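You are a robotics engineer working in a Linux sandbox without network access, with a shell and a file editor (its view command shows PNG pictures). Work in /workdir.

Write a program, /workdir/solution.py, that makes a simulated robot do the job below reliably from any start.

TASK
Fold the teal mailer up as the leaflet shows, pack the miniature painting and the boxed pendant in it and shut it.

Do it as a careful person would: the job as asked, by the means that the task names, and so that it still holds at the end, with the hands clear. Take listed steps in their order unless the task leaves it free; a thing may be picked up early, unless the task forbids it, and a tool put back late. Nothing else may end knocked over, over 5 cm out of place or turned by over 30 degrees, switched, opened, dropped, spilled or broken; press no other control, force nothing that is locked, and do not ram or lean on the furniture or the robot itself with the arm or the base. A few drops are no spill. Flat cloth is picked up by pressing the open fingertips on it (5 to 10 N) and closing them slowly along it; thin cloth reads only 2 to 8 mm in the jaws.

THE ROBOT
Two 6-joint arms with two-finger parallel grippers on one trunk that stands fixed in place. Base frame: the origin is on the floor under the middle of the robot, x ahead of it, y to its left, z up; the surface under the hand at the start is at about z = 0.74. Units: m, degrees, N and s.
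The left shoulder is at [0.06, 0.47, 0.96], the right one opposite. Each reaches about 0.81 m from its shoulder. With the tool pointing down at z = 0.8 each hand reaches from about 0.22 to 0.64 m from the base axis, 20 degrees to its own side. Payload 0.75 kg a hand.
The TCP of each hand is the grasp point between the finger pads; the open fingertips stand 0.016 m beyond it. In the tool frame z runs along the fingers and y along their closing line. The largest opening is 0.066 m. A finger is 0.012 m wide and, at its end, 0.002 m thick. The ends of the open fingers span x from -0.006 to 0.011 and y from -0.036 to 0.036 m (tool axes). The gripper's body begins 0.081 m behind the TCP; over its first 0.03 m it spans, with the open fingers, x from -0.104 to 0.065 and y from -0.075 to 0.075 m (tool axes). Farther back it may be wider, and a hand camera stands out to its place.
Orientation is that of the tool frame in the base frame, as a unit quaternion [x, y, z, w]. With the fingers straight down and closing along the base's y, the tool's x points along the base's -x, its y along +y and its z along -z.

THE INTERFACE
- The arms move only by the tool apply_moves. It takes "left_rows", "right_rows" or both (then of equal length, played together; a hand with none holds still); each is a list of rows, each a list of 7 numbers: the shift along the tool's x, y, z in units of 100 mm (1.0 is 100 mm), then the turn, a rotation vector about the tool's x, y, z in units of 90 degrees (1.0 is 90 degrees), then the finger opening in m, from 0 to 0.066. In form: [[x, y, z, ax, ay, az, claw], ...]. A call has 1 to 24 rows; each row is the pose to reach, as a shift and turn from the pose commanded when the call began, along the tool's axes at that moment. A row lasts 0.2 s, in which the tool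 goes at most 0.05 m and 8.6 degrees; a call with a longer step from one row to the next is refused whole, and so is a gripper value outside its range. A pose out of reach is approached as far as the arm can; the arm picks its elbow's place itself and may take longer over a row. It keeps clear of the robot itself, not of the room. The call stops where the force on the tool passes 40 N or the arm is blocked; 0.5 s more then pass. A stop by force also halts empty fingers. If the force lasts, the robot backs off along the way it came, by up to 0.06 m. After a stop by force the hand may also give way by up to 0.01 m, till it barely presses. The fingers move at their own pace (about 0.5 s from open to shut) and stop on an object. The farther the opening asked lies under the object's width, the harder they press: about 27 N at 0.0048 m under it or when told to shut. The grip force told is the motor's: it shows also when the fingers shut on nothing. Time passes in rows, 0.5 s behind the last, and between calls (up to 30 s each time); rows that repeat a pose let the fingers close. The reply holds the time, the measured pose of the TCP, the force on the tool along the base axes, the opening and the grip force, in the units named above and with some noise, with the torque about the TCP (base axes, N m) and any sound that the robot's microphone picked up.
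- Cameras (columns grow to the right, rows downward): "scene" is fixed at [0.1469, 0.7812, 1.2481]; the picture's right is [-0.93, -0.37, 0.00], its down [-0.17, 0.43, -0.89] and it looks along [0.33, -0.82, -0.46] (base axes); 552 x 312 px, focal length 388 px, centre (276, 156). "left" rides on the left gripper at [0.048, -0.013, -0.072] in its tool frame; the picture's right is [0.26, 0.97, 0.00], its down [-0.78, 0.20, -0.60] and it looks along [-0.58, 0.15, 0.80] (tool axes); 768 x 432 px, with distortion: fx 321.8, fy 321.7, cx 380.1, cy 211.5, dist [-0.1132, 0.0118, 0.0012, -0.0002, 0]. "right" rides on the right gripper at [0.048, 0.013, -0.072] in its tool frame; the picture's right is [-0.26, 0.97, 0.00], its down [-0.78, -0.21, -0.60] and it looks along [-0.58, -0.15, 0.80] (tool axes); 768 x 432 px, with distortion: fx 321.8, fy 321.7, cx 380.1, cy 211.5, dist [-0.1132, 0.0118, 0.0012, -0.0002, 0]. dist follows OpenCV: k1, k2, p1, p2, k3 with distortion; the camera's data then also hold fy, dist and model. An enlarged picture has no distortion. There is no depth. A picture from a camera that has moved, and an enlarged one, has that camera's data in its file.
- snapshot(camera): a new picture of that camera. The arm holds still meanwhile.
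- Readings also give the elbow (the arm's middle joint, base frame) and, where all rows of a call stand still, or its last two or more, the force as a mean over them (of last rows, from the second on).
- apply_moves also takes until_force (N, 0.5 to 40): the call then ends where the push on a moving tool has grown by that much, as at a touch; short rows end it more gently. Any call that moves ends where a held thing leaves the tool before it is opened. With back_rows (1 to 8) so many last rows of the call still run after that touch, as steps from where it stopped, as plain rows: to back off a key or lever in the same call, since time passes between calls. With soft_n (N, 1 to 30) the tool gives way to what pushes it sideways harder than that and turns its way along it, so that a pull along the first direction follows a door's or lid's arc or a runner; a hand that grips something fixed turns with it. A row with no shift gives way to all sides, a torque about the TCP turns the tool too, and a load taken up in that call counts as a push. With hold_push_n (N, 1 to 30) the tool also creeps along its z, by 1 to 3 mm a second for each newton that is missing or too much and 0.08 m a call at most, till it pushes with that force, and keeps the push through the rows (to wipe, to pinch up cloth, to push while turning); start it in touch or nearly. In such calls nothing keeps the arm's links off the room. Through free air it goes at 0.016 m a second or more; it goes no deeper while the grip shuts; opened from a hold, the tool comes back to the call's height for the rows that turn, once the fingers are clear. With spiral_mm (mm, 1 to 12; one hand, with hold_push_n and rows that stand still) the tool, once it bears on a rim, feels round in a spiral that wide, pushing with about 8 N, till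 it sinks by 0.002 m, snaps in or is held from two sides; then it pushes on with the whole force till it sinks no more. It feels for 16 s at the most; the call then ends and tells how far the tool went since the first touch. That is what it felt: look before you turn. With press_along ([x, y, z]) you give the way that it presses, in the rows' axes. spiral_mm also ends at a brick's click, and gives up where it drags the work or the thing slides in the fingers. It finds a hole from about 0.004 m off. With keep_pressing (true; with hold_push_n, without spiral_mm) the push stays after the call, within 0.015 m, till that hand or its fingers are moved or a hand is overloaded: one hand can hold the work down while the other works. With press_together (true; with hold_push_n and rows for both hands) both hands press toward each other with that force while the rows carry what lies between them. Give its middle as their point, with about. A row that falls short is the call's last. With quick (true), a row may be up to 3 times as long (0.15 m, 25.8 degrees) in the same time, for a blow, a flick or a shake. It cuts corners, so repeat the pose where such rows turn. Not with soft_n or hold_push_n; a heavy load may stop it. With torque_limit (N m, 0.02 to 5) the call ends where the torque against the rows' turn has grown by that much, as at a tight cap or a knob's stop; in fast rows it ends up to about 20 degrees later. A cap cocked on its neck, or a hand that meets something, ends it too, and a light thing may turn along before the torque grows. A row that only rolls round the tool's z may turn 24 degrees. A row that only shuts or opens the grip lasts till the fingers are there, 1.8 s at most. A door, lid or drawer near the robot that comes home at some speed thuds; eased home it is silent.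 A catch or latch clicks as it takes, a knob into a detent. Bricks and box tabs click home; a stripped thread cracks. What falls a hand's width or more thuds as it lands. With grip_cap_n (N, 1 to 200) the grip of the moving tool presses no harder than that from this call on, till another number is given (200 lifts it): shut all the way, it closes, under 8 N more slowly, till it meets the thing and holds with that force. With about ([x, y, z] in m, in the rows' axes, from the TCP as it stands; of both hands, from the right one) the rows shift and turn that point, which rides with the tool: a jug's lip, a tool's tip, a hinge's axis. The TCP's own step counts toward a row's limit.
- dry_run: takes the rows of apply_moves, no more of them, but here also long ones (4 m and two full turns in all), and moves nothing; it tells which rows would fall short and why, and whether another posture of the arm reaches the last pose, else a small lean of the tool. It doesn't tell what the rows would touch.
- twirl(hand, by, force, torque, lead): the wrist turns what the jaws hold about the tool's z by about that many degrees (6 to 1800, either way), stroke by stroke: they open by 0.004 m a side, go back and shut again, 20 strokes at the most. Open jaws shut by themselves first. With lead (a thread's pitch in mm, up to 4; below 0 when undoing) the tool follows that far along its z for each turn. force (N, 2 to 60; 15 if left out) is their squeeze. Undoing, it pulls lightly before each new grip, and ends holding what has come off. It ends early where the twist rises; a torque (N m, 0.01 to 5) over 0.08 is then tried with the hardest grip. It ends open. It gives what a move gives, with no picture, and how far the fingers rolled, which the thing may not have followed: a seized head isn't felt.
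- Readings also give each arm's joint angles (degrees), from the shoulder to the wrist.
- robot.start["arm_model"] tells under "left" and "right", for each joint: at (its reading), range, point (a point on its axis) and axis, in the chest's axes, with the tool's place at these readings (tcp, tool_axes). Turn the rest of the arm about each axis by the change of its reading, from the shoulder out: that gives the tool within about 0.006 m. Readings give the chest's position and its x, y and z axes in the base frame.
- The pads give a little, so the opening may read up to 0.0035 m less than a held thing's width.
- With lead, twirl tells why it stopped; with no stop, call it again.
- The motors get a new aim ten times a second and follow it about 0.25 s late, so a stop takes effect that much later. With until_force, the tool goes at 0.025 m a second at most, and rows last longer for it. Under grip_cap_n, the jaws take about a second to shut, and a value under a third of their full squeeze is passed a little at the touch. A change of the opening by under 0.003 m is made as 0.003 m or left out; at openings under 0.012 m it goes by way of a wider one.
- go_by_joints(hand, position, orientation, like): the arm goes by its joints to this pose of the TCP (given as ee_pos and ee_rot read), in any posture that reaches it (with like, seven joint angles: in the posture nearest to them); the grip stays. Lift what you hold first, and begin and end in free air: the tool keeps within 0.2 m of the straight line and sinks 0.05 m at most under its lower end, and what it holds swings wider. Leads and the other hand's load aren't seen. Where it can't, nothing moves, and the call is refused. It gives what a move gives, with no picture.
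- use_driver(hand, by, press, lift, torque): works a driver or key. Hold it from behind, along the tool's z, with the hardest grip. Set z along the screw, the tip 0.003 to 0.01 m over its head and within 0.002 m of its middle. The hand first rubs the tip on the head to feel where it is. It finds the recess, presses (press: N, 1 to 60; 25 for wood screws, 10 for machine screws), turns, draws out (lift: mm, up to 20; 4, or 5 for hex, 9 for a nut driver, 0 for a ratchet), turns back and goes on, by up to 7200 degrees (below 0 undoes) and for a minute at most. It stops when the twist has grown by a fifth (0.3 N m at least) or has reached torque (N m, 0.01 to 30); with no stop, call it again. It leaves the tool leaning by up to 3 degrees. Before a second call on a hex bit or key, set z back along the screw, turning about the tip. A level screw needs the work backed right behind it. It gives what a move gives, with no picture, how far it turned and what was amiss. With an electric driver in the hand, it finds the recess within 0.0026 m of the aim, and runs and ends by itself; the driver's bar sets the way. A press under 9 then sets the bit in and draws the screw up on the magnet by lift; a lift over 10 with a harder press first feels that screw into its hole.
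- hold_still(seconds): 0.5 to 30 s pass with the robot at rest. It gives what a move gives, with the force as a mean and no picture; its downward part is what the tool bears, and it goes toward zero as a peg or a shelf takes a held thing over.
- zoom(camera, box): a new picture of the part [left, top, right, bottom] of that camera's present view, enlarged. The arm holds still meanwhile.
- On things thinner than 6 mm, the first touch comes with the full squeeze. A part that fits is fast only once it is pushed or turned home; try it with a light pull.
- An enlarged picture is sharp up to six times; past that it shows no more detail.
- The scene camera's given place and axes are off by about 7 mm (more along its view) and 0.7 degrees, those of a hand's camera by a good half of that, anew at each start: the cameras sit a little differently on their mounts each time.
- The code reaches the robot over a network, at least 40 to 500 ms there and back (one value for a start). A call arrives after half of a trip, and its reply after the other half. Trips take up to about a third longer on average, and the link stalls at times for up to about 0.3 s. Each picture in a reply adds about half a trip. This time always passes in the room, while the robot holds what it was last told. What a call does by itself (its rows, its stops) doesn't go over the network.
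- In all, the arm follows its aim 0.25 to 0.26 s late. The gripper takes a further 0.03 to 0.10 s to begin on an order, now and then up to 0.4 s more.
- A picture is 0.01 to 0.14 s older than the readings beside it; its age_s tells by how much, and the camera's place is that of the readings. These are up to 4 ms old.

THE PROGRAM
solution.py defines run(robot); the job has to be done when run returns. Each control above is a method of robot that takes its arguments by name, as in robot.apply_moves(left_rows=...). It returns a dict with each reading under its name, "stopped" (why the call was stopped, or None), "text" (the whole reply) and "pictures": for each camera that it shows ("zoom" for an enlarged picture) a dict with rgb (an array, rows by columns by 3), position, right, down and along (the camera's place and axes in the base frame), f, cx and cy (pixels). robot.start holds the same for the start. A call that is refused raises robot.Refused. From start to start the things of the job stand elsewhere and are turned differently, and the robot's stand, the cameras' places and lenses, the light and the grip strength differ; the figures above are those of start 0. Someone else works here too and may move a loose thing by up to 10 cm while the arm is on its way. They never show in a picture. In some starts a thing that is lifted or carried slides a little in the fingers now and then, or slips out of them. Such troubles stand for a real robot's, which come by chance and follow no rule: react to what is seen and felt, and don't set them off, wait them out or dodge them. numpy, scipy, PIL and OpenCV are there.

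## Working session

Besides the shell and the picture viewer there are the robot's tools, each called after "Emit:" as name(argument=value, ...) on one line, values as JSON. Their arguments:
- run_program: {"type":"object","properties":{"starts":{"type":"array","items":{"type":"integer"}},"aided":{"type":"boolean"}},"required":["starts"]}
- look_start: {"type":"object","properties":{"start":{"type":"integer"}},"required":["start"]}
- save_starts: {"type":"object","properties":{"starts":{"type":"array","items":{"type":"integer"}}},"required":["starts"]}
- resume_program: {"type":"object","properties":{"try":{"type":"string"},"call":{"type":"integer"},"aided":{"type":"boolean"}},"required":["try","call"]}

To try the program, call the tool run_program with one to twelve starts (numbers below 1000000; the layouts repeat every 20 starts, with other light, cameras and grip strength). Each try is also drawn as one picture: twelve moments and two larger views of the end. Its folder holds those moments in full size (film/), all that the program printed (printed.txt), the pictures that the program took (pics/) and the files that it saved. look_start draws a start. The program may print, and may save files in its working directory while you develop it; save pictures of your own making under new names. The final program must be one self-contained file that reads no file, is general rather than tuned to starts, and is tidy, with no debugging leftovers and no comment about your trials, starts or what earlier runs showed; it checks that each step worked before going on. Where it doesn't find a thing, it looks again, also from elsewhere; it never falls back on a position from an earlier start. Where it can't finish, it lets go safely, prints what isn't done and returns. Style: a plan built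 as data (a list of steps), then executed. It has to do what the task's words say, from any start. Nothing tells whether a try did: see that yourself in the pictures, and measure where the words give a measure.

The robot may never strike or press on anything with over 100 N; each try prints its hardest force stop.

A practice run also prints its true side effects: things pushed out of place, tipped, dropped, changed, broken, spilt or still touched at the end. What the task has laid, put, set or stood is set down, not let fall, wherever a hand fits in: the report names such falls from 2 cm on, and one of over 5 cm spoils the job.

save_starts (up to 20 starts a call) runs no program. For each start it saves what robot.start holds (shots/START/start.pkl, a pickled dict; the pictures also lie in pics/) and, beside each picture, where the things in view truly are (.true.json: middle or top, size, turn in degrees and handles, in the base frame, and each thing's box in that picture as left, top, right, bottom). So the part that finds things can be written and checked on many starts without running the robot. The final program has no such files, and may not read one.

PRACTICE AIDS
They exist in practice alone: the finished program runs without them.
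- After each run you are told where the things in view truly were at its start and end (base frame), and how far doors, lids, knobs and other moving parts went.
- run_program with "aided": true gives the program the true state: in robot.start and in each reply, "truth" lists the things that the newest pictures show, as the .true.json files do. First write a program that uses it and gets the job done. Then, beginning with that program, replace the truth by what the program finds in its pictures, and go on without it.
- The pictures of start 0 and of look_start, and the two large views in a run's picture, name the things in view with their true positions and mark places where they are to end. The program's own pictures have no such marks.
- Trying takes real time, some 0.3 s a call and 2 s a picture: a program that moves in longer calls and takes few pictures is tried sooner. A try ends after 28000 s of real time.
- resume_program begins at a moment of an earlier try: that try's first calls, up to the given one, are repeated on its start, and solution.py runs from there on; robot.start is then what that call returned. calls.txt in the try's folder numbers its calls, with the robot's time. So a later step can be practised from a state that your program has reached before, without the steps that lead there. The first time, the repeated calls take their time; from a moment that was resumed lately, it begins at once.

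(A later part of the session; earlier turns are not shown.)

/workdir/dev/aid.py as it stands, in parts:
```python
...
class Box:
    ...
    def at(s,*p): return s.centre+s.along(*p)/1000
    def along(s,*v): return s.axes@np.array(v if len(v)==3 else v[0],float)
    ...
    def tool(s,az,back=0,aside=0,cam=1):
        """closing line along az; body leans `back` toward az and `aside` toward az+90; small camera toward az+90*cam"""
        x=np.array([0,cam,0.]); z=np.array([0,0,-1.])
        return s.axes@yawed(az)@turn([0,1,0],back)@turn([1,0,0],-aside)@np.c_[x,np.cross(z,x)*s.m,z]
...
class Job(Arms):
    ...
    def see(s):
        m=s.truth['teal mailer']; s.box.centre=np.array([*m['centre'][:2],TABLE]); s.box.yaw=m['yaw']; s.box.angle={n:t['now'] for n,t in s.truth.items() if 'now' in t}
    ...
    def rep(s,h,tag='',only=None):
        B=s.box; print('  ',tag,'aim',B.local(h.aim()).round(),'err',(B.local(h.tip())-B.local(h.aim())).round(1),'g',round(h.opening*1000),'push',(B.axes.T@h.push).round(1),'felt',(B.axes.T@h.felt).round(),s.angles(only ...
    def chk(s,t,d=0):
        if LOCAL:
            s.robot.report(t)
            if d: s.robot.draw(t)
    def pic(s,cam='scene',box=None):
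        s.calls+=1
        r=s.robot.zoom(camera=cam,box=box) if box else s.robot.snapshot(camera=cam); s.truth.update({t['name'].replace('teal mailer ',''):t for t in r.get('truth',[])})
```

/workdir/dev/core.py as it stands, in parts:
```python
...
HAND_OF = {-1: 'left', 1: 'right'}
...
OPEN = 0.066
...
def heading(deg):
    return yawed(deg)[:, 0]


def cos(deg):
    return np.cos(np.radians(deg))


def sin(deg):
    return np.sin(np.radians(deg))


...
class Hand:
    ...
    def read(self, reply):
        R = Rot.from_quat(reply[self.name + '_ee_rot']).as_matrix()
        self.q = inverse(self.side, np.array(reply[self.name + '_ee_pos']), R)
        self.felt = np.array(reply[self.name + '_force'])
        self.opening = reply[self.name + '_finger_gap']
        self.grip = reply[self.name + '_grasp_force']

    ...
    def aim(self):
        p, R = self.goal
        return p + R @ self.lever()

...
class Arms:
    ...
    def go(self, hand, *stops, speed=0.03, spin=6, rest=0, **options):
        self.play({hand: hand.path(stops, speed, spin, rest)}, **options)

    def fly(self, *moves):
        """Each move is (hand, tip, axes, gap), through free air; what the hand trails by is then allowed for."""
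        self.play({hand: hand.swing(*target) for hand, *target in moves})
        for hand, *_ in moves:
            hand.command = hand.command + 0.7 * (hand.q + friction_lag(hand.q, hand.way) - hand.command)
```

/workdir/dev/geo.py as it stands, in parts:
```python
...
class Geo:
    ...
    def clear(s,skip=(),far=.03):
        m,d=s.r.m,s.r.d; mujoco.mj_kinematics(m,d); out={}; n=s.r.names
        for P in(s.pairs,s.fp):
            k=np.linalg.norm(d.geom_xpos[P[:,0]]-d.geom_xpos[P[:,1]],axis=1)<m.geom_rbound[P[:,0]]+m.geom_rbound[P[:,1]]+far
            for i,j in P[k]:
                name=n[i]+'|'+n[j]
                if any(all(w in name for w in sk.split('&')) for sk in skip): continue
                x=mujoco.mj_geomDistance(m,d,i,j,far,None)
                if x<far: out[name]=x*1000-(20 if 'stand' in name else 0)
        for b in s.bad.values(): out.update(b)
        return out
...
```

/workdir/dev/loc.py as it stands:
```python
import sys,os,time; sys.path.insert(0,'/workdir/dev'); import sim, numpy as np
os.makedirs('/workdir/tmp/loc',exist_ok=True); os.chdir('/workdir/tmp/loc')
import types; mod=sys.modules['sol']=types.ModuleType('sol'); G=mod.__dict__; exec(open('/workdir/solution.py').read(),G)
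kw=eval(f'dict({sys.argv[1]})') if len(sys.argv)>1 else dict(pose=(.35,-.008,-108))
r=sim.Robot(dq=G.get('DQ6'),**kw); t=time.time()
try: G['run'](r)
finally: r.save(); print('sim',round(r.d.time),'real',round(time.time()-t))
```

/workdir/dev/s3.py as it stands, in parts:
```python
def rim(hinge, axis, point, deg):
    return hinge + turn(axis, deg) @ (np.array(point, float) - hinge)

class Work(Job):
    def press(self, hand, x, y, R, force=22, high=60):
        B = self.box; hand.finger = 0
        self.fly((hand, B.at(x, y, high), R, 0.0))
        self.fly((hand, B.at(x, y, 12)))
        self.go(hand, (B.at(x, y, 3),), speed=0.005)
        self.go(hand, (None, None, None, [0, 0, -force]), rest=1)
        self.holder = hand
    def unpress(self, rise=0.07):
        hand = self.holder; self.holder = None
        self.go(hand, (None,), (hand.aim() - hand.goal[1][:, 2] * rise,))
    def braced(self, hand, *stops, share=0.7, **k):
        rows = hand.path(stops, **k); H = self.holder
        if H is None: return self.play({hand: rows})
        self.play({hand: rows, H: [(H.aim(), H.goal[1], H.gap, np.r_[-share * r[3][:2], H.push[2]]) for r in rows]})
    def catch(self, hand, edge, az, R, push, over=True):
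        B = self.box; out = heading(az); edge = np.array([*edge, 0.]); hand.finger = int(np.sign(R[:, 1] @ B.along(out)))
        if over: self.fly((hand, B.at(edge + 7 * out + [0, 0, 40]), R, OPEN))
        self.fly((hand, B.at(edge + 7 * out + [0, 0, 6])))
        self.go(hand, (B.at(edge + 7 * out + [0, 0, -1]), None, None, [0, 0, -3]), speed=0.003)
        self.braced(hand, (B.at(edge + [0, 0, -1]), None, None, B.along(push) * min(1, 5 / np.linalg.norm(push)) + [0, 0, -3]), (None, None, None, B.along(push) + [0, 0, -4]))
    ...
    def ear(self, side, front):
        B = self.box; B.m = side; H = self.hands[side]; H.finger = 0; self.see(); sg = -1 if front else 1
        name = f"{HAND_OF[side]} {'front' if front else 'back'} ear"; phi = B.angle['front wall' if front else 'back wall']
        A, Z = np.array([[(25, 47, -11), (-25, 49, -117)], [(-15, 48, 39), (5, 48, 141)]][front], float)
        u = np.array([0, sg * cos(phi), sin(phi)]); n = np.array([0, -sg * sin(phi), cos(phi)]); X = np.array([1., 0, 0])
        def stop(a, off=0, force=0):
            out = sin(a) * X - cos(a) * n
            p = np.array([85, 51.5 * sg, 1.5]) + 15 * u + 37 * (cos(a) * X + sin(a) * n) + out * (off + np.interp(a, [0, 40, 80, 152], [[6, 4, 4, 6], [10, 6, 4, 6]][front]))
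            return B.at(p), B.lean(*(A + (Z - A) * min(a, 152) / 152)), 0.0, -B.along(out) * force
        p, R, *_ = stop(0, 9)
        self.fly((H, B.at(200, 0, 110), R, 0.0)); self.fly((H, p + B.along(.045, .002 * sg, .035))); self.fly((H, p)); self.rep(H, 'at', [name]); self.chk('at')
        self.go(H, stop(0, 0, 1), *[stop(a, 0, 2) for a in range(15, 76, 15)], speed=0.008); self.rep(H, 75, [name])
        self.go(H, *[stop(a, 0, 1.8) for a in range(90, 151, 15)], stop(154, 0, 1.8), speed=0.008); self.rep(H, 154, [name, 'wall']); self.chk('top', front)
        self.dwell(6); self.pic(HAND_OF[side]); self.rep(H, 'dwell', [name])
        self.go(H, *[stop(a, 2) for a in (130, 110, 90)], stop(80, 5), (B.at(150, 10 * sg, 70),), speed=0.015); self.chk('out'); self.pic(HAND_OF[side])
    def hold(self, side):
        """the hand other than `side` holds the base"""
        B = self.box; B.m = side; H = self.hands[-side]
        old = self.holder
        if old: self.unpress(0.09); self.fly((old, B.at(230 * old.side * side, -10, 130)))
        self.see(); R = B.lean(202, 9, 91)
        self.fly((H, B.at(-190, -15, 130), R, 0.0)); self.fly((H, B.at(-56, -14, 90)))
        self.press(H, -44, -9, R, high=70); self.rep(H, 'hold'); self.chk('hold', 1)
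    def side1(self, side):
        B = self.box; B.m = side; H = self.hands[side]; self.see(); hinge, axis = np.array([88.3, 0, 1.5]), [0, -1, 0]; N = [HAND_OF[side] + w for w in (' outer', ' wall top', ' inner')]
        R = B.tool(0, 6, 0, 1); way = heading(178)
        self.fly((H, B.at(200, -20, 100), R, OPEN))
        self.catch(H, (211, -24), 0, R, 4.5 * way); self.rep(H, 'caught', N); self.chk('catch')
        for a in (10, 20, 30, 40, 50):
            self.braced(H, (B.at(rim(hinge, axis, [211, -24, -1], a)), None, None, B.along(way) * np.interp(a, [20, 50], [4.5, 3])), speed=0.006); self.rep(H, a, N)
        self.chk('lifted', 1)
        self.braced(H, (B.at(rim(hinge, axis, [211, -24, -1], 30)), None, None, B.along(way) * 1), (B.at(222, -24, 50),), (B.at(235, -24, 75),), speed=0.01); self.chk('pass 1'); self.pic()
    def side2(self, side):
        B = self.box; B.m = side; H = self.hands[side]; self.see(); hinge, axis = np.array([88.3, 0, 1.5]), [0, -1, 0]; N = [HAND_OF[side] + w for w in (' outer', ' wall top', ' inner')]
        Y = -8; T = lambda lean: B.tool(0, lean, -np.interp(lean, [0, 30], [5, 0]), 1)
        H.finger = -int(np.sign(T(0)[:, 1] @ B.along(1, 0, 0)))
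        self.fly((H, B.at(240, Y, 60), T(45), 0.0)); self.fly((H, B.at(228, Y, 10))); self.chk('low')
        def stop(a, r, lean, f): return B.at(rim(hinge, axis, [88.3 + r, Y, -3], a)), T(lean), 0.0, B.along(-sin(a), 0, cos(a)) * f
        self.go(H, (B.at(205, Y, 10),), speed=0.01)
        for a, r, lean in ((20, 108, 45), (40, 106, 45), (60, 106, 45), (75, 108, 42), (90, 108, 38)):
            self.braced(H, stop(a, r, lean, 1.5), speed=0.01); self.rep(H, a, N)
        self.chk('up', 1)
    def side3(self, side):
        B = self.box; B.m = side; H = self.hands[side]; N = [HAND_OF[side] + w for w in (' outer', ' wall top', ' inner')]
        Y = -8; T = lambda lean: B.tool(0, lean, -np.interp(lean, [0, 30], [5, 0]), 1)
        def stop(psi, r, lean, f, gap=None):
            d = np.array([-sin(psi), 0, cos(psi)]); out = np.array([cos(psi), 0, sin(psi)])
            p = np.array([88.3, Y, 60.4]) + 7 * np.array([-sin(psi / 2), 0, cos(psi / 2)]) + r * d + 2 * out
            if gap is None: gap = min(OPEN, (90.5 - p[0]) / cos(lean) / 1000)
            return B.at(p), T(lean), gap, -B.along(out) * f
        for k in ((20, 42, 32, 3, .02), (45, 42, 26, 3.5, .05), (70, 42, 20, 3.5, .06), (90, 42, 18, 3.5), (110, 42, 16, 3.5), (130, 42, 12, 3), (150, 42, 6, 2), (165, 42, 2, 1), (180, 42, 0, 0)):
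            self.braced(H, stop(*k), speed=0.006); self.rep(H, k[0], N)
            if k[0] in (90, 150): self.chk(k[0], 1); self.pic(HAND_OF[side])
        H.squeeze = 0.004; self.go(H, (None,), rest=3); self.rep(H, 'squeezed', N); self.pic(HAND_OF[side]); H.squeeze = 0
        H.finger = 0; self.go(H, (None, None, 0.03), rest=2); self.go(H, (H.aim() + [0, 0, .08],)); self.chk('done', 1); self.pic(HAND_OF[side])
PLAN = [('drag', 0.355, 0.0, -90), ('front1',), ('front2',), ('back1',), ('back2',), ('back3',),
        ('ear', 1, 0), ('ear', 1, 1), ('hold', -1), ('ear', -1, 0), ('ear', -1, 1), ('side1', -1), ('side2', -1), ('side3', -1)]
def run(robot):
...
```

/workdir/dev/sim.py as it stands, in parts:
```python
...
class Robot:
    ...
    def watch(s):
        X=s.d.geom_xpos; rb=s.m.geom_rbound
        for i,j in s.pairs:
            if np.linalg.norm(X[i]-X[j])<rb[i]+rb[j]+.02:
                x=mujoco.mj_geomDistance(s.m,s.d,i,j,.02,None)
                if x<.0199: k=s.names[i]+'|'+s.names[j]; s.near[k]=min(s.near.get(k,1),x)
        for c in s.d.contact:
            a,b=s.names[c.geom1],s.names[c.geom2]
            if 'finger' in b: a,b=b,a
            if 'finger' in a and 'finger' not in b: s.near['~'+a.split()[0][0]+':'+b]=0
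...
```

```bash
cd /workdir && python3 - <<'E'
s=open('dev/s3.py').read()
s=s.replace("[(-15, 48, 39), (5, 48, 141)]","[(-15, 46, 58), (5, 44, 118)]")
s=s.replace("R = B.lean(202, 9, 91)","R = B.lean(215, 10, 91)").replace("self.press(H, -44, -9, R, high=70)","self.press(H, -46, -10, R, high=70)")
a=s.index("    def side1"); b=s.index("PLAN = ")
s=s[:a]+'''    def side1(self, side):
        B = self.box; B.m = side; H = self.hands[side]; self.see(); hinge, axis = np.array([149, 0, 1.5]), [0, -1, 0]; N = [HAND_OF[side] + w for w in (' outer', ' wall top', ' inner')]
        R = B.tool(0, 7, -6, -1); way = heading(182)
        self.fly((H, B.at(215, -20, 100), R, OPEN))
        self.catch(H, (211, -26), 0, R, 9 * way); self.rep(H, 'caught', N); self.chk('catch')
        for a in (10, 20, 30, 40, 50):
            self.braced(H, (B.at(rim(hinge, axis, [211, -26, -1], a)), None, None, B.along(way) * np.interp(a, [25, 50], [9, 5])), speed=0.005); self.rep(H, a, N)
        self.chk('lifted', 1)
        self.braced(H, (B.at(rim(hinge, axis, [211, -26, -1], 30)), None, None, B.along(way) * 1), (B.at(222, -26, 25),), (B.at(235, -26, 60),), speed=0.01); self.chk('pass 1'); self.pic()
    def side2(self, side):
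        B = self.box; B.m = side; H = self.hands[side]; self.see(); hinge, axis = np.array([88.3, 0, 1.5]), [0, -1, 0]; N = [HAND_OF[side] + w for w in (' outer', ' wall top', ' inner')]
        Y = -4; T = lambda lean: B.tool(0, lean, -5, -1)
        H.finger = -int(np.sign(T(0)[:, 1] @ B.along(1, 0, 0)))
        self.fly((H, B.at(240, Y, 60), T(36), 0.0)); self.fly((H, B.at(228, Y, 8))); self.go(H, (B.at(224, Y, 0), None, None, [0, 0, -2]), speed=0.004); self.chk('low')
        def stop(a, r, lean, f): return B.at(rim(hinge, axis, [88.3 + r, Y, -1], a)), T(lean), 0.0, B.along(-1, 0, .3) * f
        self.braced(H, (B.at(207, Y, 1), None, None, B.along(-1.5, 0, 0)), speed=0.005); self.rep(H, 'under', N)
        for a, r, lean in ((10, 116, 38), (20, 113, 42), (40, 110, 45), (60, 108, 45), (75, 108, 42), (90, 108, 38)):
            self.braced(H, stop(a, r, lean, 2), speed=0.01); self.rep(H, a, N)
        self.chk('up', 1)
    def side3(self, side):
        B = self.box; B.m = side; H = self.hands[side]; N = [HAND_OF[side] + w for w in (' outer', ' wall top', ' inner')]
        Y = -4; T = lambda lean: B.tool(0, lean, -np.interp(lean, [10, 38], [23, 5]), -1)
        def stop(psi, r, lean, f, gap=None):
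            d = np.array([-sin(psi), 0, cos(psi)]); out = np.array([cos(psi), 0, sin(psi)])
            p = np.array([88.3, Y, 60.4]) + 7 * np.array([-sin(psi / 2), 0, cos(psi / 2)]) + r * d + 2 * out
            if gap is None: gap = min(OPEN, (90.5 - p[0]) / cos(lean) / 1000)
            return B.at(p), T(lean), gap, -B.along(out) * f
        for k in ((20, 42, 32, 3, .02), (45, 42, 26, 3.5, .05), (70, 42, 22, 3.5, .06), (90, 42, 20, 3.5), (110, 42, 17, 3.5), (130, 42, 12, 3), (150, 42, 6, 2), (165, 42, 2, 1), (180, 42, 0, 0)):
            self.braced(H, stop(*k), speed=0.006); self.rep(H, k[0], N)
            if k[0] in (90, 150): self.chk(k[0], 1); self.pic(HAND_OF[side])
            if k[0] == 110: old = self.holder; self.unpress(0.09); self.fly((old, B.at(-200, -20, 130)))
        H.squeeze = 0.004; self.go(H, (None,), rest=3); self.rep(H, 'squeezed', N); self.pic(HAND_OF[side]); H.squeeze = 0
        H.finger = 0; self.go(H, (None, None, 0.03), rest=2); self.go(H, (H.aim() - H.goal[1][:, 2] * .08,)); self.chk('done', 1); self.pic(HAND_OF[side])
'''+s[b:]
open('dev/s3.py','w').write(s)
E
cat dev/core.py dev/aid.py dev/s3.py > solution.py; FROM=6 PRE="w.press(w.hands[-1],-122,-12,w.box.lean(168,39,43),high=90)" python3 dev/loc.py "pose=(.358,0,-90),angles={'front wall':83,'back wall':81}" 2>&1 | grep -v -E "^   (at|75|154|dwell) aim" | cut -c1-200 | tail -52
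```

```text
    top touch ['l:left outer wall', 'r:right back ear'] near ['left cam|left lid wing 0', 'right cam|right front ear 12', 'right cam|front wall 15', 'right d405|right lid wing 15'] 
    out touch ['r:right back ear', 'l:left outer wall'] near ['right cam|right front ear 9', 'right cam|front wall 12', 'right d405|right lid wing 16'] 
== step 7 done, call 14, t 32 [360.  -2.] y-90 t0 bw=80 fw=83 rbe=92
    at touch ['l:left outer wall'] near ['right d405|stand 7'] 
    top touch ['l:left outer wall', 'r:right front ear'] near ['right d405|stand 10'] 
    out touch ['r:right front ear', 'l:left outer wall'] near ['right cam|right lid wing 19'] 
== step 8 done, call 24, t 58 [360.  -2.] y-90 t0 bw=80 fw=83 rbe=92 rfe=90
   hold aim [-46. -10.   3.] err [-0.6  0.   0.4] g -1 push [  0.   0. -22.] felt [ 0.  0. 23.] [360.  -2.] y-90 t0 bw=80 fw=83 rbe=92 rfe=90
    hold touch ['l:left outer wall', 'r:base'] near ['right cam|lid 0', 'right cam|right lid wing 20'] 
== step 9 done, call 35, t 86 [360.  -2.] y-90 t0 bw=80 fw=83 rbe=92 rfe=90
    at touch ['r:base'] near ['right cam|lid 0', 'right cam|right lid wing 0'] 
    top touch ['r:base', 'l:left back ear'] near ['left d405|left lid wing 0', 'right cam|lid 0', 'left cam|left front ear 12', 'right cam|right lid wing 12', 'left cam|front wall 15'] 
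    out touch ['r:base', 'l:left back ear'] near ['left d405|left lid wing 0', 'left cam|left front ear 11', 'left cam|front wall 14', 'right cam|right lid wing 20', 'right cam|lid 20'] 
== step 10 done, call 45, t 111 [360.  -2.] y-90 t0 bw=80 fw=83 lbe=92 rbe=92 rfe=90
    at touch ['r:base'] near ['right cam|lid 0', 'right cam|right lid wing 0', 'left d405|stand 5'] 
    top touch ['r:base', 'l:left front ear'] near ['right cam|right lid wing 0', 'left d405|stand 8', 'left cam|left lid wing 18', 'right cam|lid 19'] 
    out touch ['r:base', 'l:left front ear'] near ['left cam|left lid wing 19'] 
== step 11 done, call 55, t 136 [360.  -3.] y-90 t0 bw=80 fw=83 lbe=92 lfe=88 rbe=92 rfe=90
   caught aim [211. -26.  -1.] err [-0.3  0.6  1.9] g 67 push [-9.  -0.3 -4. ] felt [11. -2. 11.] [360.  -2.] y-90 t0 
    catch touch ['r:base', 'l:table', 'l:left inner wall'] near [] 
   10 aim [210. -26.  10.] err [-0.1  0.6  0.3] g 67 push [-9.  -0.3  0. ] felt [10. -0.  0.] [360.  -2.] y-90 t0 liw=2 low=2 lwt=3
   20 aim [208. -26.  20.] err [0.4 0.4 0.4] g 67 push [-9.  -0.3  0. ] felt [10. -0.  1.] [360.  -2.] y-90 t0 liw=7 low=2 lwt=7
   30 aim [204. -26.  30.] err [1.2 0.5 0.5] g 67 push [-8.2 -0.3  0. ] felt [10. -1.  2.] [360.  -2.] y-90 t0 liw=12 low=3 lwt=12
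   40 aim [198. -26.  39.] err [2.3 0.8 0.6] g 67 push [-6.6 -0.2  0. ] felt [ 9. -1.  3.] [360.  -2.] y-90 t0 liw=18 low=4 lwt=15
   50 aim [191. -26.  47.] err [0.2 0.8 1.3] g 66 push [-5.  -0.2  0. ] felt [ 6. -0.  2.] [360.  -2.] y-90 t0 liw=35 low=2 lwt=14
    lifted touch ['r:base', 'l:left inner wall'] near ['right cam|right lid wing 20'] 
    pass 1 touch ['r:base', 'l:left inner wall'] near ['right cam|lid 0', 'right cam|right lid wing 0'] 
== step 12 done, call 68, t 156 [360.  -2.] y-90 t0 bw=80 fw=83 lbe=92 lfe=88 liw=13 rbe=92 rfe=90
    low touch ['r:base', 'l:table'] near ['left rail|miniature painting 17', 'right cam|right lid wing 20'] 
   under aim [207.  -4.   1.] err [-1.4 -0.7  0.5] g -1 push [-1.5  0.   0. ] felt [ 1. -0.  0.] [360.  -2.] y-90 t0 liw=14
   10 aim [203.  -4.  19.] err [-2.3 -1.2  0.5] g -1 push [-2.   0.   0.6] felt [ 0.  0. -0.] [360.  -2.] y-90 t0 liw=18 low=6 lwt=4
   20 aim [195.  -4.  38.] err [-1.8 -1.5 -0. ] g -1 push [-2.   0.   0.6] felt [ 1.  0. -1.] [360.  -2.] y-90 t0 liw=21 low=11 lwt=6
   40 aim [174.  -4.  70.] err [-1.5 -1.6 -0.5] g -1 push [-2.   0.   0.6] felt [ 1. -0. -1.] [360.  -2.] y-90 t0 liw=23 low=28 lwt=8
   60 aim [144.  -4.  94.] err [-1.  -1.1 -0.2] g -1 push [-2.   0.   0.6] felt [ 2. -0. -0.] [360.  -2.] y-90 t0 liw=23 low=48 lwt=8
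   90 aim [ 91.  -4. 110.] err [-1.1 -0.7  0.8] g -1 push [-2.   0.   0.6] felt [ 2. -0. -0.] [360.  -2.] y-90 t0 liw=22 low=78 lwt=7
    up touch ['r:base', 'l:left inner wall'] near ['right cam|right lid wing 0', 'left rail|miniature painting 17'] 
== step 13 done, call 78, t 169 [360.  -2.] y-90 t0 bw=80 fw=83 lbe=92 lfe=88 liw=22 low=78 lwt=7 rbe=92 rfe=90
   20 aim [ 75.  -4. 107.] err [-2.7 -1.1  2.2] g 20 push [-2.8  0.  -1. ] felt [1. 0. 2.] [360.  -2.] y-90 t0 liw=27 low=84 lwt=10
   45 aim [57. -4. 98.] err [-3.2 -1.6  2.3] g 50 push [-2.5 -0.  -2.5] felt [ 1. -0.  3.] [360.  -2.] y-90 t0 liw=33 low=90 lwt=14
   70 aim [46. -4. 82.] err [-2.1 -1.5  0.7] g 60 push [-1.2 -0.  -3.3] felt [0. 0. 3.] [360.  -2.] y-90 t0 liw=34 low=89 lwt=38
   90 aim [41. -4. 67.] err [-0.3 -1.3 -0.4] g 53 push [-0.  -0.  -3.5] felt [ 1. -1.  5.] [360.  -2.] y-90 t0 liw=34 low=90 lwt=56
    90 touch ['r:base', 'l:left inner wall', 'l:left outer wall'] near ['right cam|right lid wing 20'] 
   110 aim [42. -4. 52.] err [ 1.1 -0.9 -1.8] g 50 push [ 1.2 -0.  -3.3] felt [ 0. -1.  4.] [360.  -2.] y-90 t0 liw=33 low=90 lwt=78
   130 aim [48. -4. 38.] err [ 0.4  0.6 -0. ] g 43 push [ 1.9  0.  -2.3] felt [-1. -0.  4.] [361.  -3.] y-90 t0 liw=46 low=88 lwt=85
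   150 aim [59. -4. 27.] err [-0.9  1.5  2. ] g 32 push [ 1.7  0.  -1. ] felt [-1.  0.  4.] [362.  -3.] y-90 t0 liw=64 low=88 lwt=85
    150 touch ['r:base', 'l:left inner wall', 'l:left outer wall'] near ['right cam|lid 0', 'left rail|right rail 9', 'right cam|right lid wing 20', 'left d405|tuck flap 20'] 
   165 aim [69. -4. 21.] err [-2.4  1.4  3.1] g 22 push [ 1.   0.  -0.3] felt [-1.  0.  4.] [362.  -4.] y-90 t0 liw=78 low=88 lwt=84
   180 aim [79. -4. 18.] err [-3.7  0.8  3.3] g 12 push [0. 0. 0.] felt [-1.  0.  3.] [361.  -6.] y-90 t0 liw=90 low=89 lwt=88
   squeezed aim [79. -4. 18.] err [-1.7  0.1  0.1] g 9 push [0. 0. 0.] felt [ 1. -0. -0.] [362.  -4.] y-90 t1 liw=91 low=89 lwt=89
    done touch ['l:left outer wall', 'l:left inner wall'] near ['left d405|left lid wing 0', 'left cam|front wall 16', 'left d405|lid 18', 'left cam|left outer wall 19', 'left cam|left front ear 19'] 
== step 14 done, call 96, t 185 [362.   0.] y-90 t0 bw=82 fw=84 lbe=89 lfe=89 liw=82 low=88 lwt=82 rbe=91 rfe=89
sim 185 real 16
```

```bash
cd /workdir && sed -i 's/\[(-15, 46, 58), (5, 44, 118)\]/[(-20, 44, -79), (3, 43, -160)]/; s/\[10, 6, 4, 6\]/[8, 5, 4, 6]/' dev/s3.py && cat dev/core.py dev/aid.py dev/s3.py > solution.py; TO=11 FROM=6 PRE="w.press(w.hands[-1],-122,-12,w.box.lean(168,39,43),high=90)" python3 dev/loc.py "pose=(.358,0,-90),angles={'front wall':83,'back wall':81}" 2>&1 | grep -v -E "^   (at|75|154|dwell) aim" | cut -c1-200 | tail -18; cp runs/033_start6/state6.pkl state.pkl
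```

```text
    out touch ['r:right back ear', 'l:left outer wall'] near ['right cam|right front ear 9', 'right cam|front wall 12', 'right d405|right lid wing 16'] 
== step 7 done, call 14, t 32 [360.  -2.] y-90 t0 bw=80 fw=83 rbe=92
    at touch ['l:left outer wall'] near [] 
    top touch ['l:left outer wall', 'r:right front ear'] near ['right rail|right lid wing 0', 'right d405|right inner wall 17'] 
    out touch ['r:right front ear', 'l:left outer wall'] near ['right rail|right lid wing 0', 'right d405|right inner wall 18'] 
== step 8 done, call 23, t 51 [361.  -2.] y-89 t0 bw=80 fw=83 rbe=92 rfe=92
   hold aim [-46. -10.   3.] err [-0.6 -0.   0.4] g -1 push [  0.   0. -22.] felt [ 0.  0. 23.] [362.  -2.] y-89 t0 bw=80 fw=83 rbe=92 rfe=92
    hold touch ['l:left outer wall', 'r:base'] near ['right cam|lid 0', 'right cam|right lid wing 20'] 
== step 9 done, call 32, t 68 [362.  -2.] y-89 t0 bw=80 fw=83 rbe=92 rfe=92
    at touch ['r:base'] near ['right cam|lid 0', 'right cam|right lid wing 0'] 
    top touch ['r:base', 'l:left back ear'] near ['left d405|left lid wing 0', 'right cam|lid 0', 'left cam|left front ear 12', 'right cam|right lid wing 12', 'left cam|front wall 15'] 
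    out touch ['r:base', 'l:left back ear'] near ['left d405|left lid wing 0', 'right cam|lid 0', 'left cam|left front ear 11', 'left cam|front wall 14', 'right cam|right lid wing 20'] 
== step 10 done, call 42, t 93 [361.  -2.] y-89 t0 bw=80 fw=83 lbe=92 rbe=92 rfe=92
    at touch ['r:base'] near ['right cam|right lid wing 0', 'right cam|lid 20'] 
    top touch ['r:base', 'l:left front ear'] near ['left rail|left lid wing 9', 'left d405|left inner wall 17', 'right cam|right lid wing 19', 'right cam|lid 19'] 
    out touch ['r:base', 'l:left front ear'] near ['left rail|left lid wing 0', 'left d405|left inner wall 18'] 
== step 11 done, call 51, t 112 [362.  -2.] y-89 t0 bw=80 fw=83 lbe=92 lfe=89 rbe=92 rfe=92
sim 112 real 10
```

```bash
cd /workdir && sed -i 's/if x<.0199: k=/if x<.0199 and x!=0: k=/' dev/sim.py && sed -i 's/if x<far: out/if x<far and x!=0: out/' dev/geo.py
```

```text
(no output)
```

Emit:
resume_program(try="033_start6", call=93, aided=true)

```text
start 6: the program ran to its end; ended at 342 s after 87 calls; force stops 0; side effects: mailer left side is still touched; mailer left inner is still touched; mailer front is still touched; picture: runs/034_start6/film.png
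truly, at the start (base frame, m): teal mailer middle [0.35, -0.008, 0.741], turned -108.0 degrees; miniature painting middle [0.365, 0.304, 0.748], turned -84.0 degrees; teal mailer inside top [0.354, -0.009, 0.743], turned -108.0 degrees; boxed pendant middle [0.338, -0.267, 0.749], turned -91.0 degrees; teal mailer right wall top middle [0.303, -0.152, 0.741], turned to -0.0 degrees (shut 90.0, open 0.0); teal mailer right outer wall middle [0.314, -0.12, 0.741], turned to -0.0 degrees (shut 90.0, open 0.0); teal mailer right inner wall middle [0.293, -0.182, 0.741], turned to -0.0 degrees (shut 90.0, open 0.0); teal mailer right back ear middle [0.392, -0.135, 0.741], turned to 0.0 degrees (shut 90.0, open 0.0); teal mailer right front ear middle [0.241, -0.085, 0.741], turned to -0.0 degrees (shut 90.0, open 0.0); teal mailer right lid wing middle [0.472, -0.152, 0.741], turned to 0.0 degrees (shut 90.0, open 0.0); teal mailer back wall middle [0.428, -0.034, 0.741], turned to -0.0 degrees (shut 90.0, open 0.0); teal mailer left front ear middle [0.308, 0.119, 0.741], turned to -0.0 degrees (shut 90.0, open 0.0); teal mailer front wall middle [0.274, 0.017, 0.741], turned to 0.0 degrees (shut 90.0, open 0.0); teal mailer left wall top middle [0.398, 0.135, 0.741], turned to -0.0 degrees (shut 90.0, open 0.0); teal mailer left inner wall middle [0.408, 0.165, 0.741], turned to -0.0 degrees (shut 90.0, open 0.0); teal mailer left outer wall middle [0.387, 0.104, 0.741], turned to -0.0 degrees (shut 90.0, open 0.0)
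truly, at the end (base frame, m): teal mailer middle [0.314, 0.018, 0.792], turned -95.0 degrees; miniature painting middle [0.365, 0.304, 0.748], turned -84.0 degrees; teal mailer inside top [0.318, 0.018, 0.792], turned -95.0 degrees; boxed pendant middle [0.338, -0.267, 0.749], turned -91.0 degrees; teal mailer left inner wall middle [0.334, 0.08, 0.841], turned to 120.2 degrees (shut 90.0, open 0.0); teal mailer left outer wall middle [0.332, 0.099, 0.835], turned to 89.9 degrees (shut 90.0, open 0.0); teal mailer left front ear middle [0.298, 0.095, 0.851], turned to 89.5 degrees (shut 90.0, open 0.0); teal mailer left wall top middle [0.343, 0.091, 0.864], turned to 32.6 degrees (shut 90.0, open 0.0); teal mailer left back ear middle [0.371, 0.094, 0.824], turned to 89.5 degrees (shut 90.0, open 0.0); teal mailer front wall middle [0.269, 0.013, 0.839], turned to 75.0 degrees (shut 90.0, open 0.0); teal mailer back wall middle [0.382, 0.012, 0.795], turned to 68.5 degrees (shut 90.0, open 0.0); teal mailer left lid wing middle [0.444, 0.094, 0.869], turned to 0.0 degrees (shut 90.0, open 0.0); teal mailer right inner wall middle [0.3, -0.162, 0.762], turned to 0.1 degrees (shut 90.0, open 0.0); teal mailer right wall top middle [0.302, -0.13, 0.767], turned to 0.4 degrees (shut 90.0, open 0.0); teal mailer lid middle [0.435, -0.003, 0.851], turned to -0.3 degrees (shut 90.0, open 0.0); teal mailer right lid wing middle [0.427, -0.1, 0.834], turned to 1.3 degrees (shut 90.0, open 0.0)
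truly, parts that move: teal mailer right wall top turns from 90 (shut) to 0 (open) degrees: -0 at the start, -0 to 0.5 on the way, 0.4 at the end; teal mailer right outer wall turns from 90 (shut) to 0 (open) degrees: -0 at the start, -0 to 0.1 on the way, 0.1 at the end; teal mailer right inner wall turns from 90 (shut) to 0 (open) degrees: -0 at the start, -0 to 0.1 on the way, 0.1 at the end; teal mailer right back ear turns from 90 (shut) to 0 (open) degrees: 0 at the start, -1.2 to 154.5 on the way, 90.7 at the end; teal mailer right front ear turns from 90 (shut) to 0 (open) degrees: -0 at the start, -15 to 157.1 on the way, 91.6 at the end; teal mailer right lid wing turns from 90 (shut) to 0 (open) degrees: 0 at the start, -0.7 to 13.3 on the way, 1.3 at the end; teal mailer back wall turns from 90 (shut) to 0 (open) degrees: -0 at the start, -0 to 81.3 on the way, 68.5 at the end; teal mailer left front ear turns from 90 (shut) to 0 (open) degrees: -0 at the start, -15 to 158.7 on the way, 89.5 at the end
wt=2 rbe=91 rfe=93
   under aim [207.  -4.   1.] err [ 2.2  0.3 -0.4] g 0 push [-1.5  0.   0. ] felt [ 8. -8.  7.] [360.   1.] y-91 t0 liw=15 lwt=2
   10 aim [203.  -4.  19.] err [-0.1  0.4  0.2] g 0 push [-2.   0.   0.6] felt [-1.  6. -6.] [360.   1.] y-91 t0 liw=21 low=4 lwt=6
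   20 aim [195.  -4.  38.] err [-2.3  0.3 -0.2] g 0 push [-2.   0.   0.6] felt [-2.  6. -7.] [360.   1.] y-91 t0 liw=25 low=10 lwt=8
   40 aim [174.  -4.  70.] err [-1.5 -0.4 -1.5] g 0 push [-2.   0.   0.6] felt [ 0. -0. -6.] [360.   1.] y-91 t0 liw=30 low=22 lwt=12
   60 aim [144.  -4.  94.] err [ 0.1 -0.2 -1.6] g 0 push [-2.   0.   0.6] felt [ 2.  0. -5.] [360.   1.] y-91 t0 liw=30 low=41 lwt=12
   75 aim [119.  -4. 105.] err [-0.1 -1.9 -1.4] g 0 push [-2.   0.   0.6] felt [ 1.  1. -5.] [360.   1.] y-91 t0 liw=30 low=57 lwt=12
   90 aim [ 91.  -4. 110.] err [-1.7 -1.7  0.4] g 0 push [-2.   0.   0.6] felt [ 7. -5.  3.] [360.   2.] y-91 t0 liw=28 low=73 lwt=11
== step 13 done, call 162, t 321 [360.   2.] y-91 t0 bw=69 fw=74 lbe=91 lfe=94 liw=28 low=73 lwt=11 rbe=91 rfe=93
   20 aim [ 75.  -4. 107.] err [-3.3 -2.6 -1.5] g 20 push [-2.8 -0.  -1. ] felt [ 6. -4.  3.] [360.   2.] y-91 t0 liw=26 low=86 lwt=9
   45 aim [57. -4. 98.] err [-1.5 -2.4 -2.4] g 50 push [-2.5 -0.  -2.5] felt [ 6. -4.  4.] [360.   2.] y-91 t0 liw=34 low=92 lwt=14
   70 aim [46. -4. 82.] err [-0.5 -1.9 -3.4] g 60 push [-1.2 -0.  -3.3] felt [ 6. -3.  4.] [360.   2.] y-91 t0 liw=51 low=94 lwt=20
   90 aim [41. -4. 67.] err [ 2.9 -0.6 -5.4] g 51 push [-0.   0.  -3.5] felt [ 6. -4.  4.] [360.   2.] y-91 t0 liw=77 low=93 lwt=20
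   110 aim [42. -4. 52.] err [ 5.3  1.9 -5.8] g 52 push [ 1.2  0.  -3.3] felt [ 4. -4.  3.] [360.   2.] y-91 t0 liw=100 low=92 lwt=20
   130 aim [48. -4. 38.] err [ 6.1  3.3 -3.6] g 41 push [ 1.9 -0.  -2.3] felt [ 6. -4.  4.] [360.   3.] y-91 t0 liw=122 low=89 lwt=16
   150 aim [59. -4. 27.] err [2.8 3.9 1.3] g 30 push [ 1.7 -0.  -1. ] felt [ 7. -5.  6.] [360.   5.] y-91 t0 liw=126 low=90 lwt=21
   165 aim [69. -4. 21.] err [0.  3.6 4.2] g 24 push [ 1.  -0.  -0.3] felt [ 4. -3.  9.] [360.   4.] y-91 t0 liw=124 low=90 lwt=33
   180 aim [79. -4. 18.] err [-4.   3.9  6.6] g 20 push [0. 0. 0.] felt [ 7. -5. 11.] [360.   3.] y-91 t0 liw=124 low=90 lwt=38
   squeezed aim [79. -4. 18.] err [-3.2  4.   6.2] g 18 push [0. 0. 0.] felt [ 8. -4. 12.] [360.   3.] y-91 t0 liw=123 low=90 lwt=41
== step 14 done, call 180, t 342 [314.  18.] y-95 t24 bw=68 fw=75 lbe=90 lfe=90 liw=120 low=90 lwt=33 rbe=91 rfe=92
```

View /workdir/runs/034_start6/film.png

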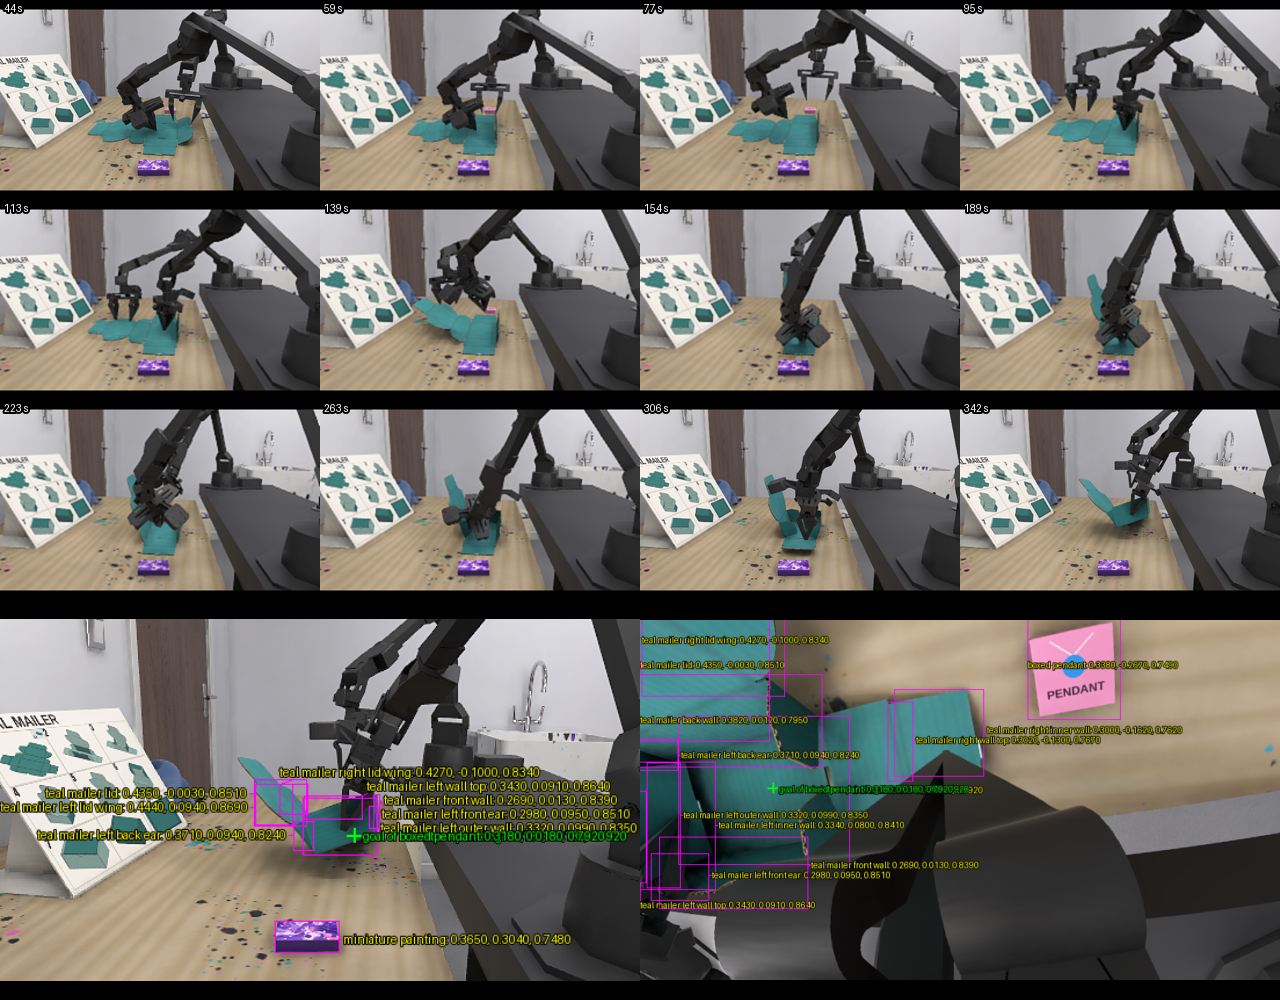

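```bash
cd /workdir && head -36 runs/034_start6/printed.txt | cut -c1-190; ls runs/034_start6/pics | grep png | tr '\n' ' '
```

```text
   at aim [122.  69.  14.] err [0.3 0.3 1.2] g 0 push [0. 0. 0.] felt [ 3. -6.  4.] [358.  -1.] y-91 t0 
   75 aim [98. 19. 22.] err [-0.3 -1.7 -1.2] g 0 push [-1.9 -0.5  0.1] felt [-1.  5. -7.] [358.  -1.] y-91 t0 rbe=72
   154 aim [54. 32. 20.] err [ 1.3  3.4 -0.6] g 0 push [-0.8  1.6 -0.2] felt [ 5. -4.  4.] [358.  -1.] y-91 t0 bw=71 fw=83 rbe=153
   dwell aim [54. 32. 20.] err [ 0.6  4.1 -0.6] g 0 push [-0.8  1.6 -0.2] felt [ 5. -3.  2.] [358.  -1.] y-91 t0 rbe=154
== step 7 done, call 103, t 200 [358.  -1.] y-91 t0 bw=70 fw=83 rbe=91
   at aim [122. -70.  14.] err [0.  2.5 0.3] g 0 push [0. 0. 0.] felt [ 3. -2.  4.] [358.  -1.] y-91 t0 
   75 aim [ 99. -19.  20.] err [-0.1 -1.1  0.4] g 0 push [-1.9  0.5  0.1] felt [ 4. -5.  4.] [358.  -1.] y-91 t0 rfe=72
   154 aim [ 54. -32.  19.] err [-2.1 -4.8 -0.7] g 0 push [-0.8 -1.6 -0.2] felt [ 4. -2.  4.] [358.  -1.] y-91 t0 bw=70 fw=75 rfe=157
   dwell aim [ 54. -32.  19.] err [-2.8 -5.1 -0.9] g 0 push [-0.8 -1.6 -0.2] felt [ 2. -1.  2.] [358.  -1.] y-91 t0 rfe=157
== step 8 done, call 112, t 220 [358.  -1.] y-91 t0 bw=70 fw=75 rbe=91 rfe=93
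   hold aim [-46. -10.   3.] err [-1.  -1.4 -0.2] g 0 push [  0.   0. -22.] felt [-2. -2. 30.] [359.   0.] y-91 t0 bw=71 fw=75 rbe=91 rfe=93
== step 9 done, call 121, t 240 [359.   0.] y-91 t0 bw=71 fw=75 rbe=91 rfe=93
   at aim [122.  71.  11.] err [-2.1 -1.2  0.9] g 0 push [0. 0. 0.] felt [ 4. -8.  3.] [359.   1.] y-91 t0 
   75 aim [98. 24. 27.] err [-1.1  1.6  0.2] g 0 push [-1.9 -0.5  0.2] felt [-3.  8. -1.] [359.   1.] y-91 t0 lbe=74
   154 aim [54. 36. 23.] err [2.2 3.9 0.6] g 0 push [-0.8  1.5 -0.5] felt [ 6. -5.  5.] [359.   1.] y-91 t0 bw=69 fw=75 lbe=153
   dwell aim [54. 36. 23.] err [1.  4.7 0.7] g 0 push [-0.8  1.5 -0.5] felt [ 3. -3.  2.] [359.   1.] y-91 t0 lbe=155
== step 10 done, call 131, t 267 [359.   1.] y-91 t0 bw=69 fw=75 lbe=91 rbe=91 rfe=93
   at aim [122. -72.  12.] err [1.  0.3 0.3] g 0 push [0. 0. 0.] felt [ 3. -3.  5.] [359.   1.] y-91 t0 
   75 aim [ 99. -22.  25.] err [-0.4 -0.9 -0.9] g 0 push [-1.9  0.5  0.1] felt [ 6. -7.  3.] [359.   1.] y-91 t0 lfe=69
   154 aim [ 54. -34.  21.] err [-1.4 -3.2 -1.7] g 0 push [-0.8 -1.6 -0.4] felt [ 5. -3.  4.] [359.   1.] y-91 t0 bw=69 fw=74 lfe=159
   dwell aim [ 54. -34.  21.] err [-2.8 -2.9 -1.7] g 0 push [-0.8 -1.6 -0.4] felt [ 3. -2.  3.] [360.   1.] y-91 t0 lfe=159
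== step 11 done, call 140, t 288 [360.   1.] y-91 t0 bw=69 fw=74 lbe=91 lfe=94 rbe=91 rfe=93
   caught aim [211. -26.  -1.] err [-0.9 -1.1  1.2] g 66 push [-9.  -0.3 -4. ] felt [13. -4. 11.] [360.   1.] y-91 t0 
   10 aim [210. -26.  10.] err [-0.8 -0.8 -1. ] g 66 push [-9.  -0.3  0. ] felt [ 8.  0. -6.] [360.   1.] y-91 t0 low=3 lwt=2
   20 aim [208. -26.  20.] err [-0.8 -1.  -0.6] g 66 push [-9.  -0.3  0. ] felt [ 9. -1. -6.] [360.   1.] y-91 t0 liw=10 lwt=10
   30 aim [204. -26.  30.] err [-1.  -0.9 -0.5] g 66 push [-8.2 -0.3  0. ] felt [ 8. -1. -5.] [360.   1.] y-91 t0 liw=15 lwt=15
   40 aim [198. -26.  39.] err [-1.3 -0.9 -0.2] g 66 push [-6.6 -0.2  0. ] felt [ 7. -2. -3.] [360.   1.] y-91 t0 liw=26 lwt=15
   50 aim [191. -26.  47.] err [-2.5 -1.   0.8] g 66 push [-5.  -0.2  0. ] felt [ 5. -1. -4.] [360.   1.] y-91 t0 liw=38 lwt=15
== step 12 done, call 152, t 306 [360.   1.] y-91 t0 bw=69 fw=74 lbe=91 lfe=94 liw=15 lwt=2 rbe=91 rfe=93
   under aim [207.  -4.   1.] err [ 2.2  0.3 -0.4] g 0 push [-1.5  0.   0. ] felt [ 8. -8.  7.] [360.   1.] y-91 t0 liw=15 lwt=2
   10 aim [203.  -4.  19.] err [-0.1  0.4  0.2] g 0 push [-2.   0.   0.6] felt [-1.  6. -6.] [360.   1.] y-91 t0 liw=21 low=4 lwt=6
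   20 aim [195.  -4.  38.] err [-2.3  0.3 -0.2] g 0 push [-2.   0.   0.6] felt [-2.  6. -7.] [360.   1.] y-91 t0 liw=25 low=10 lwt=8
   40 aim [174.  -4.  70.] err [-1.5 -0.4 -1.5] g 0 push [-2.   0.   0.6] felt [ 0. -0. -6.] [360.   1.] y-91 t0 liw=30 low=22 lwt=12
   60 aim [144.  -4.  94.] err [ 0.1 -0.2 -1.6] g 0 push [-2.   0.   0.6] felt [ 2.  0. -5.] [360.   1.] y-91 t0 liw=30 low=41 lwt=12
   75 aim [119.  -4. 105.] err [-0.1 -1.9 -1.4] g 0 push [-2.   0.   0.6] felt [ 1.  1. -5.] [360.   1.] y-91 t0 liw=30 low=57 lwt=12
   90 aim [ 91.  -4. 110.] err [-1.7 -1.7  0.4] g 0 push [-2.   0.   0.6] felt [ 7. -5.  3.] [360.   2.] y-91 t0 liw=28 low=73 lwt=11
131_right.png 134_right.png 142_right.png 144_right.png 165_left.png 167_left.png 175_left.png 177_left.png 190_scene.png 206_left.png 212_left.png 216_left.png 220_left.png 
```

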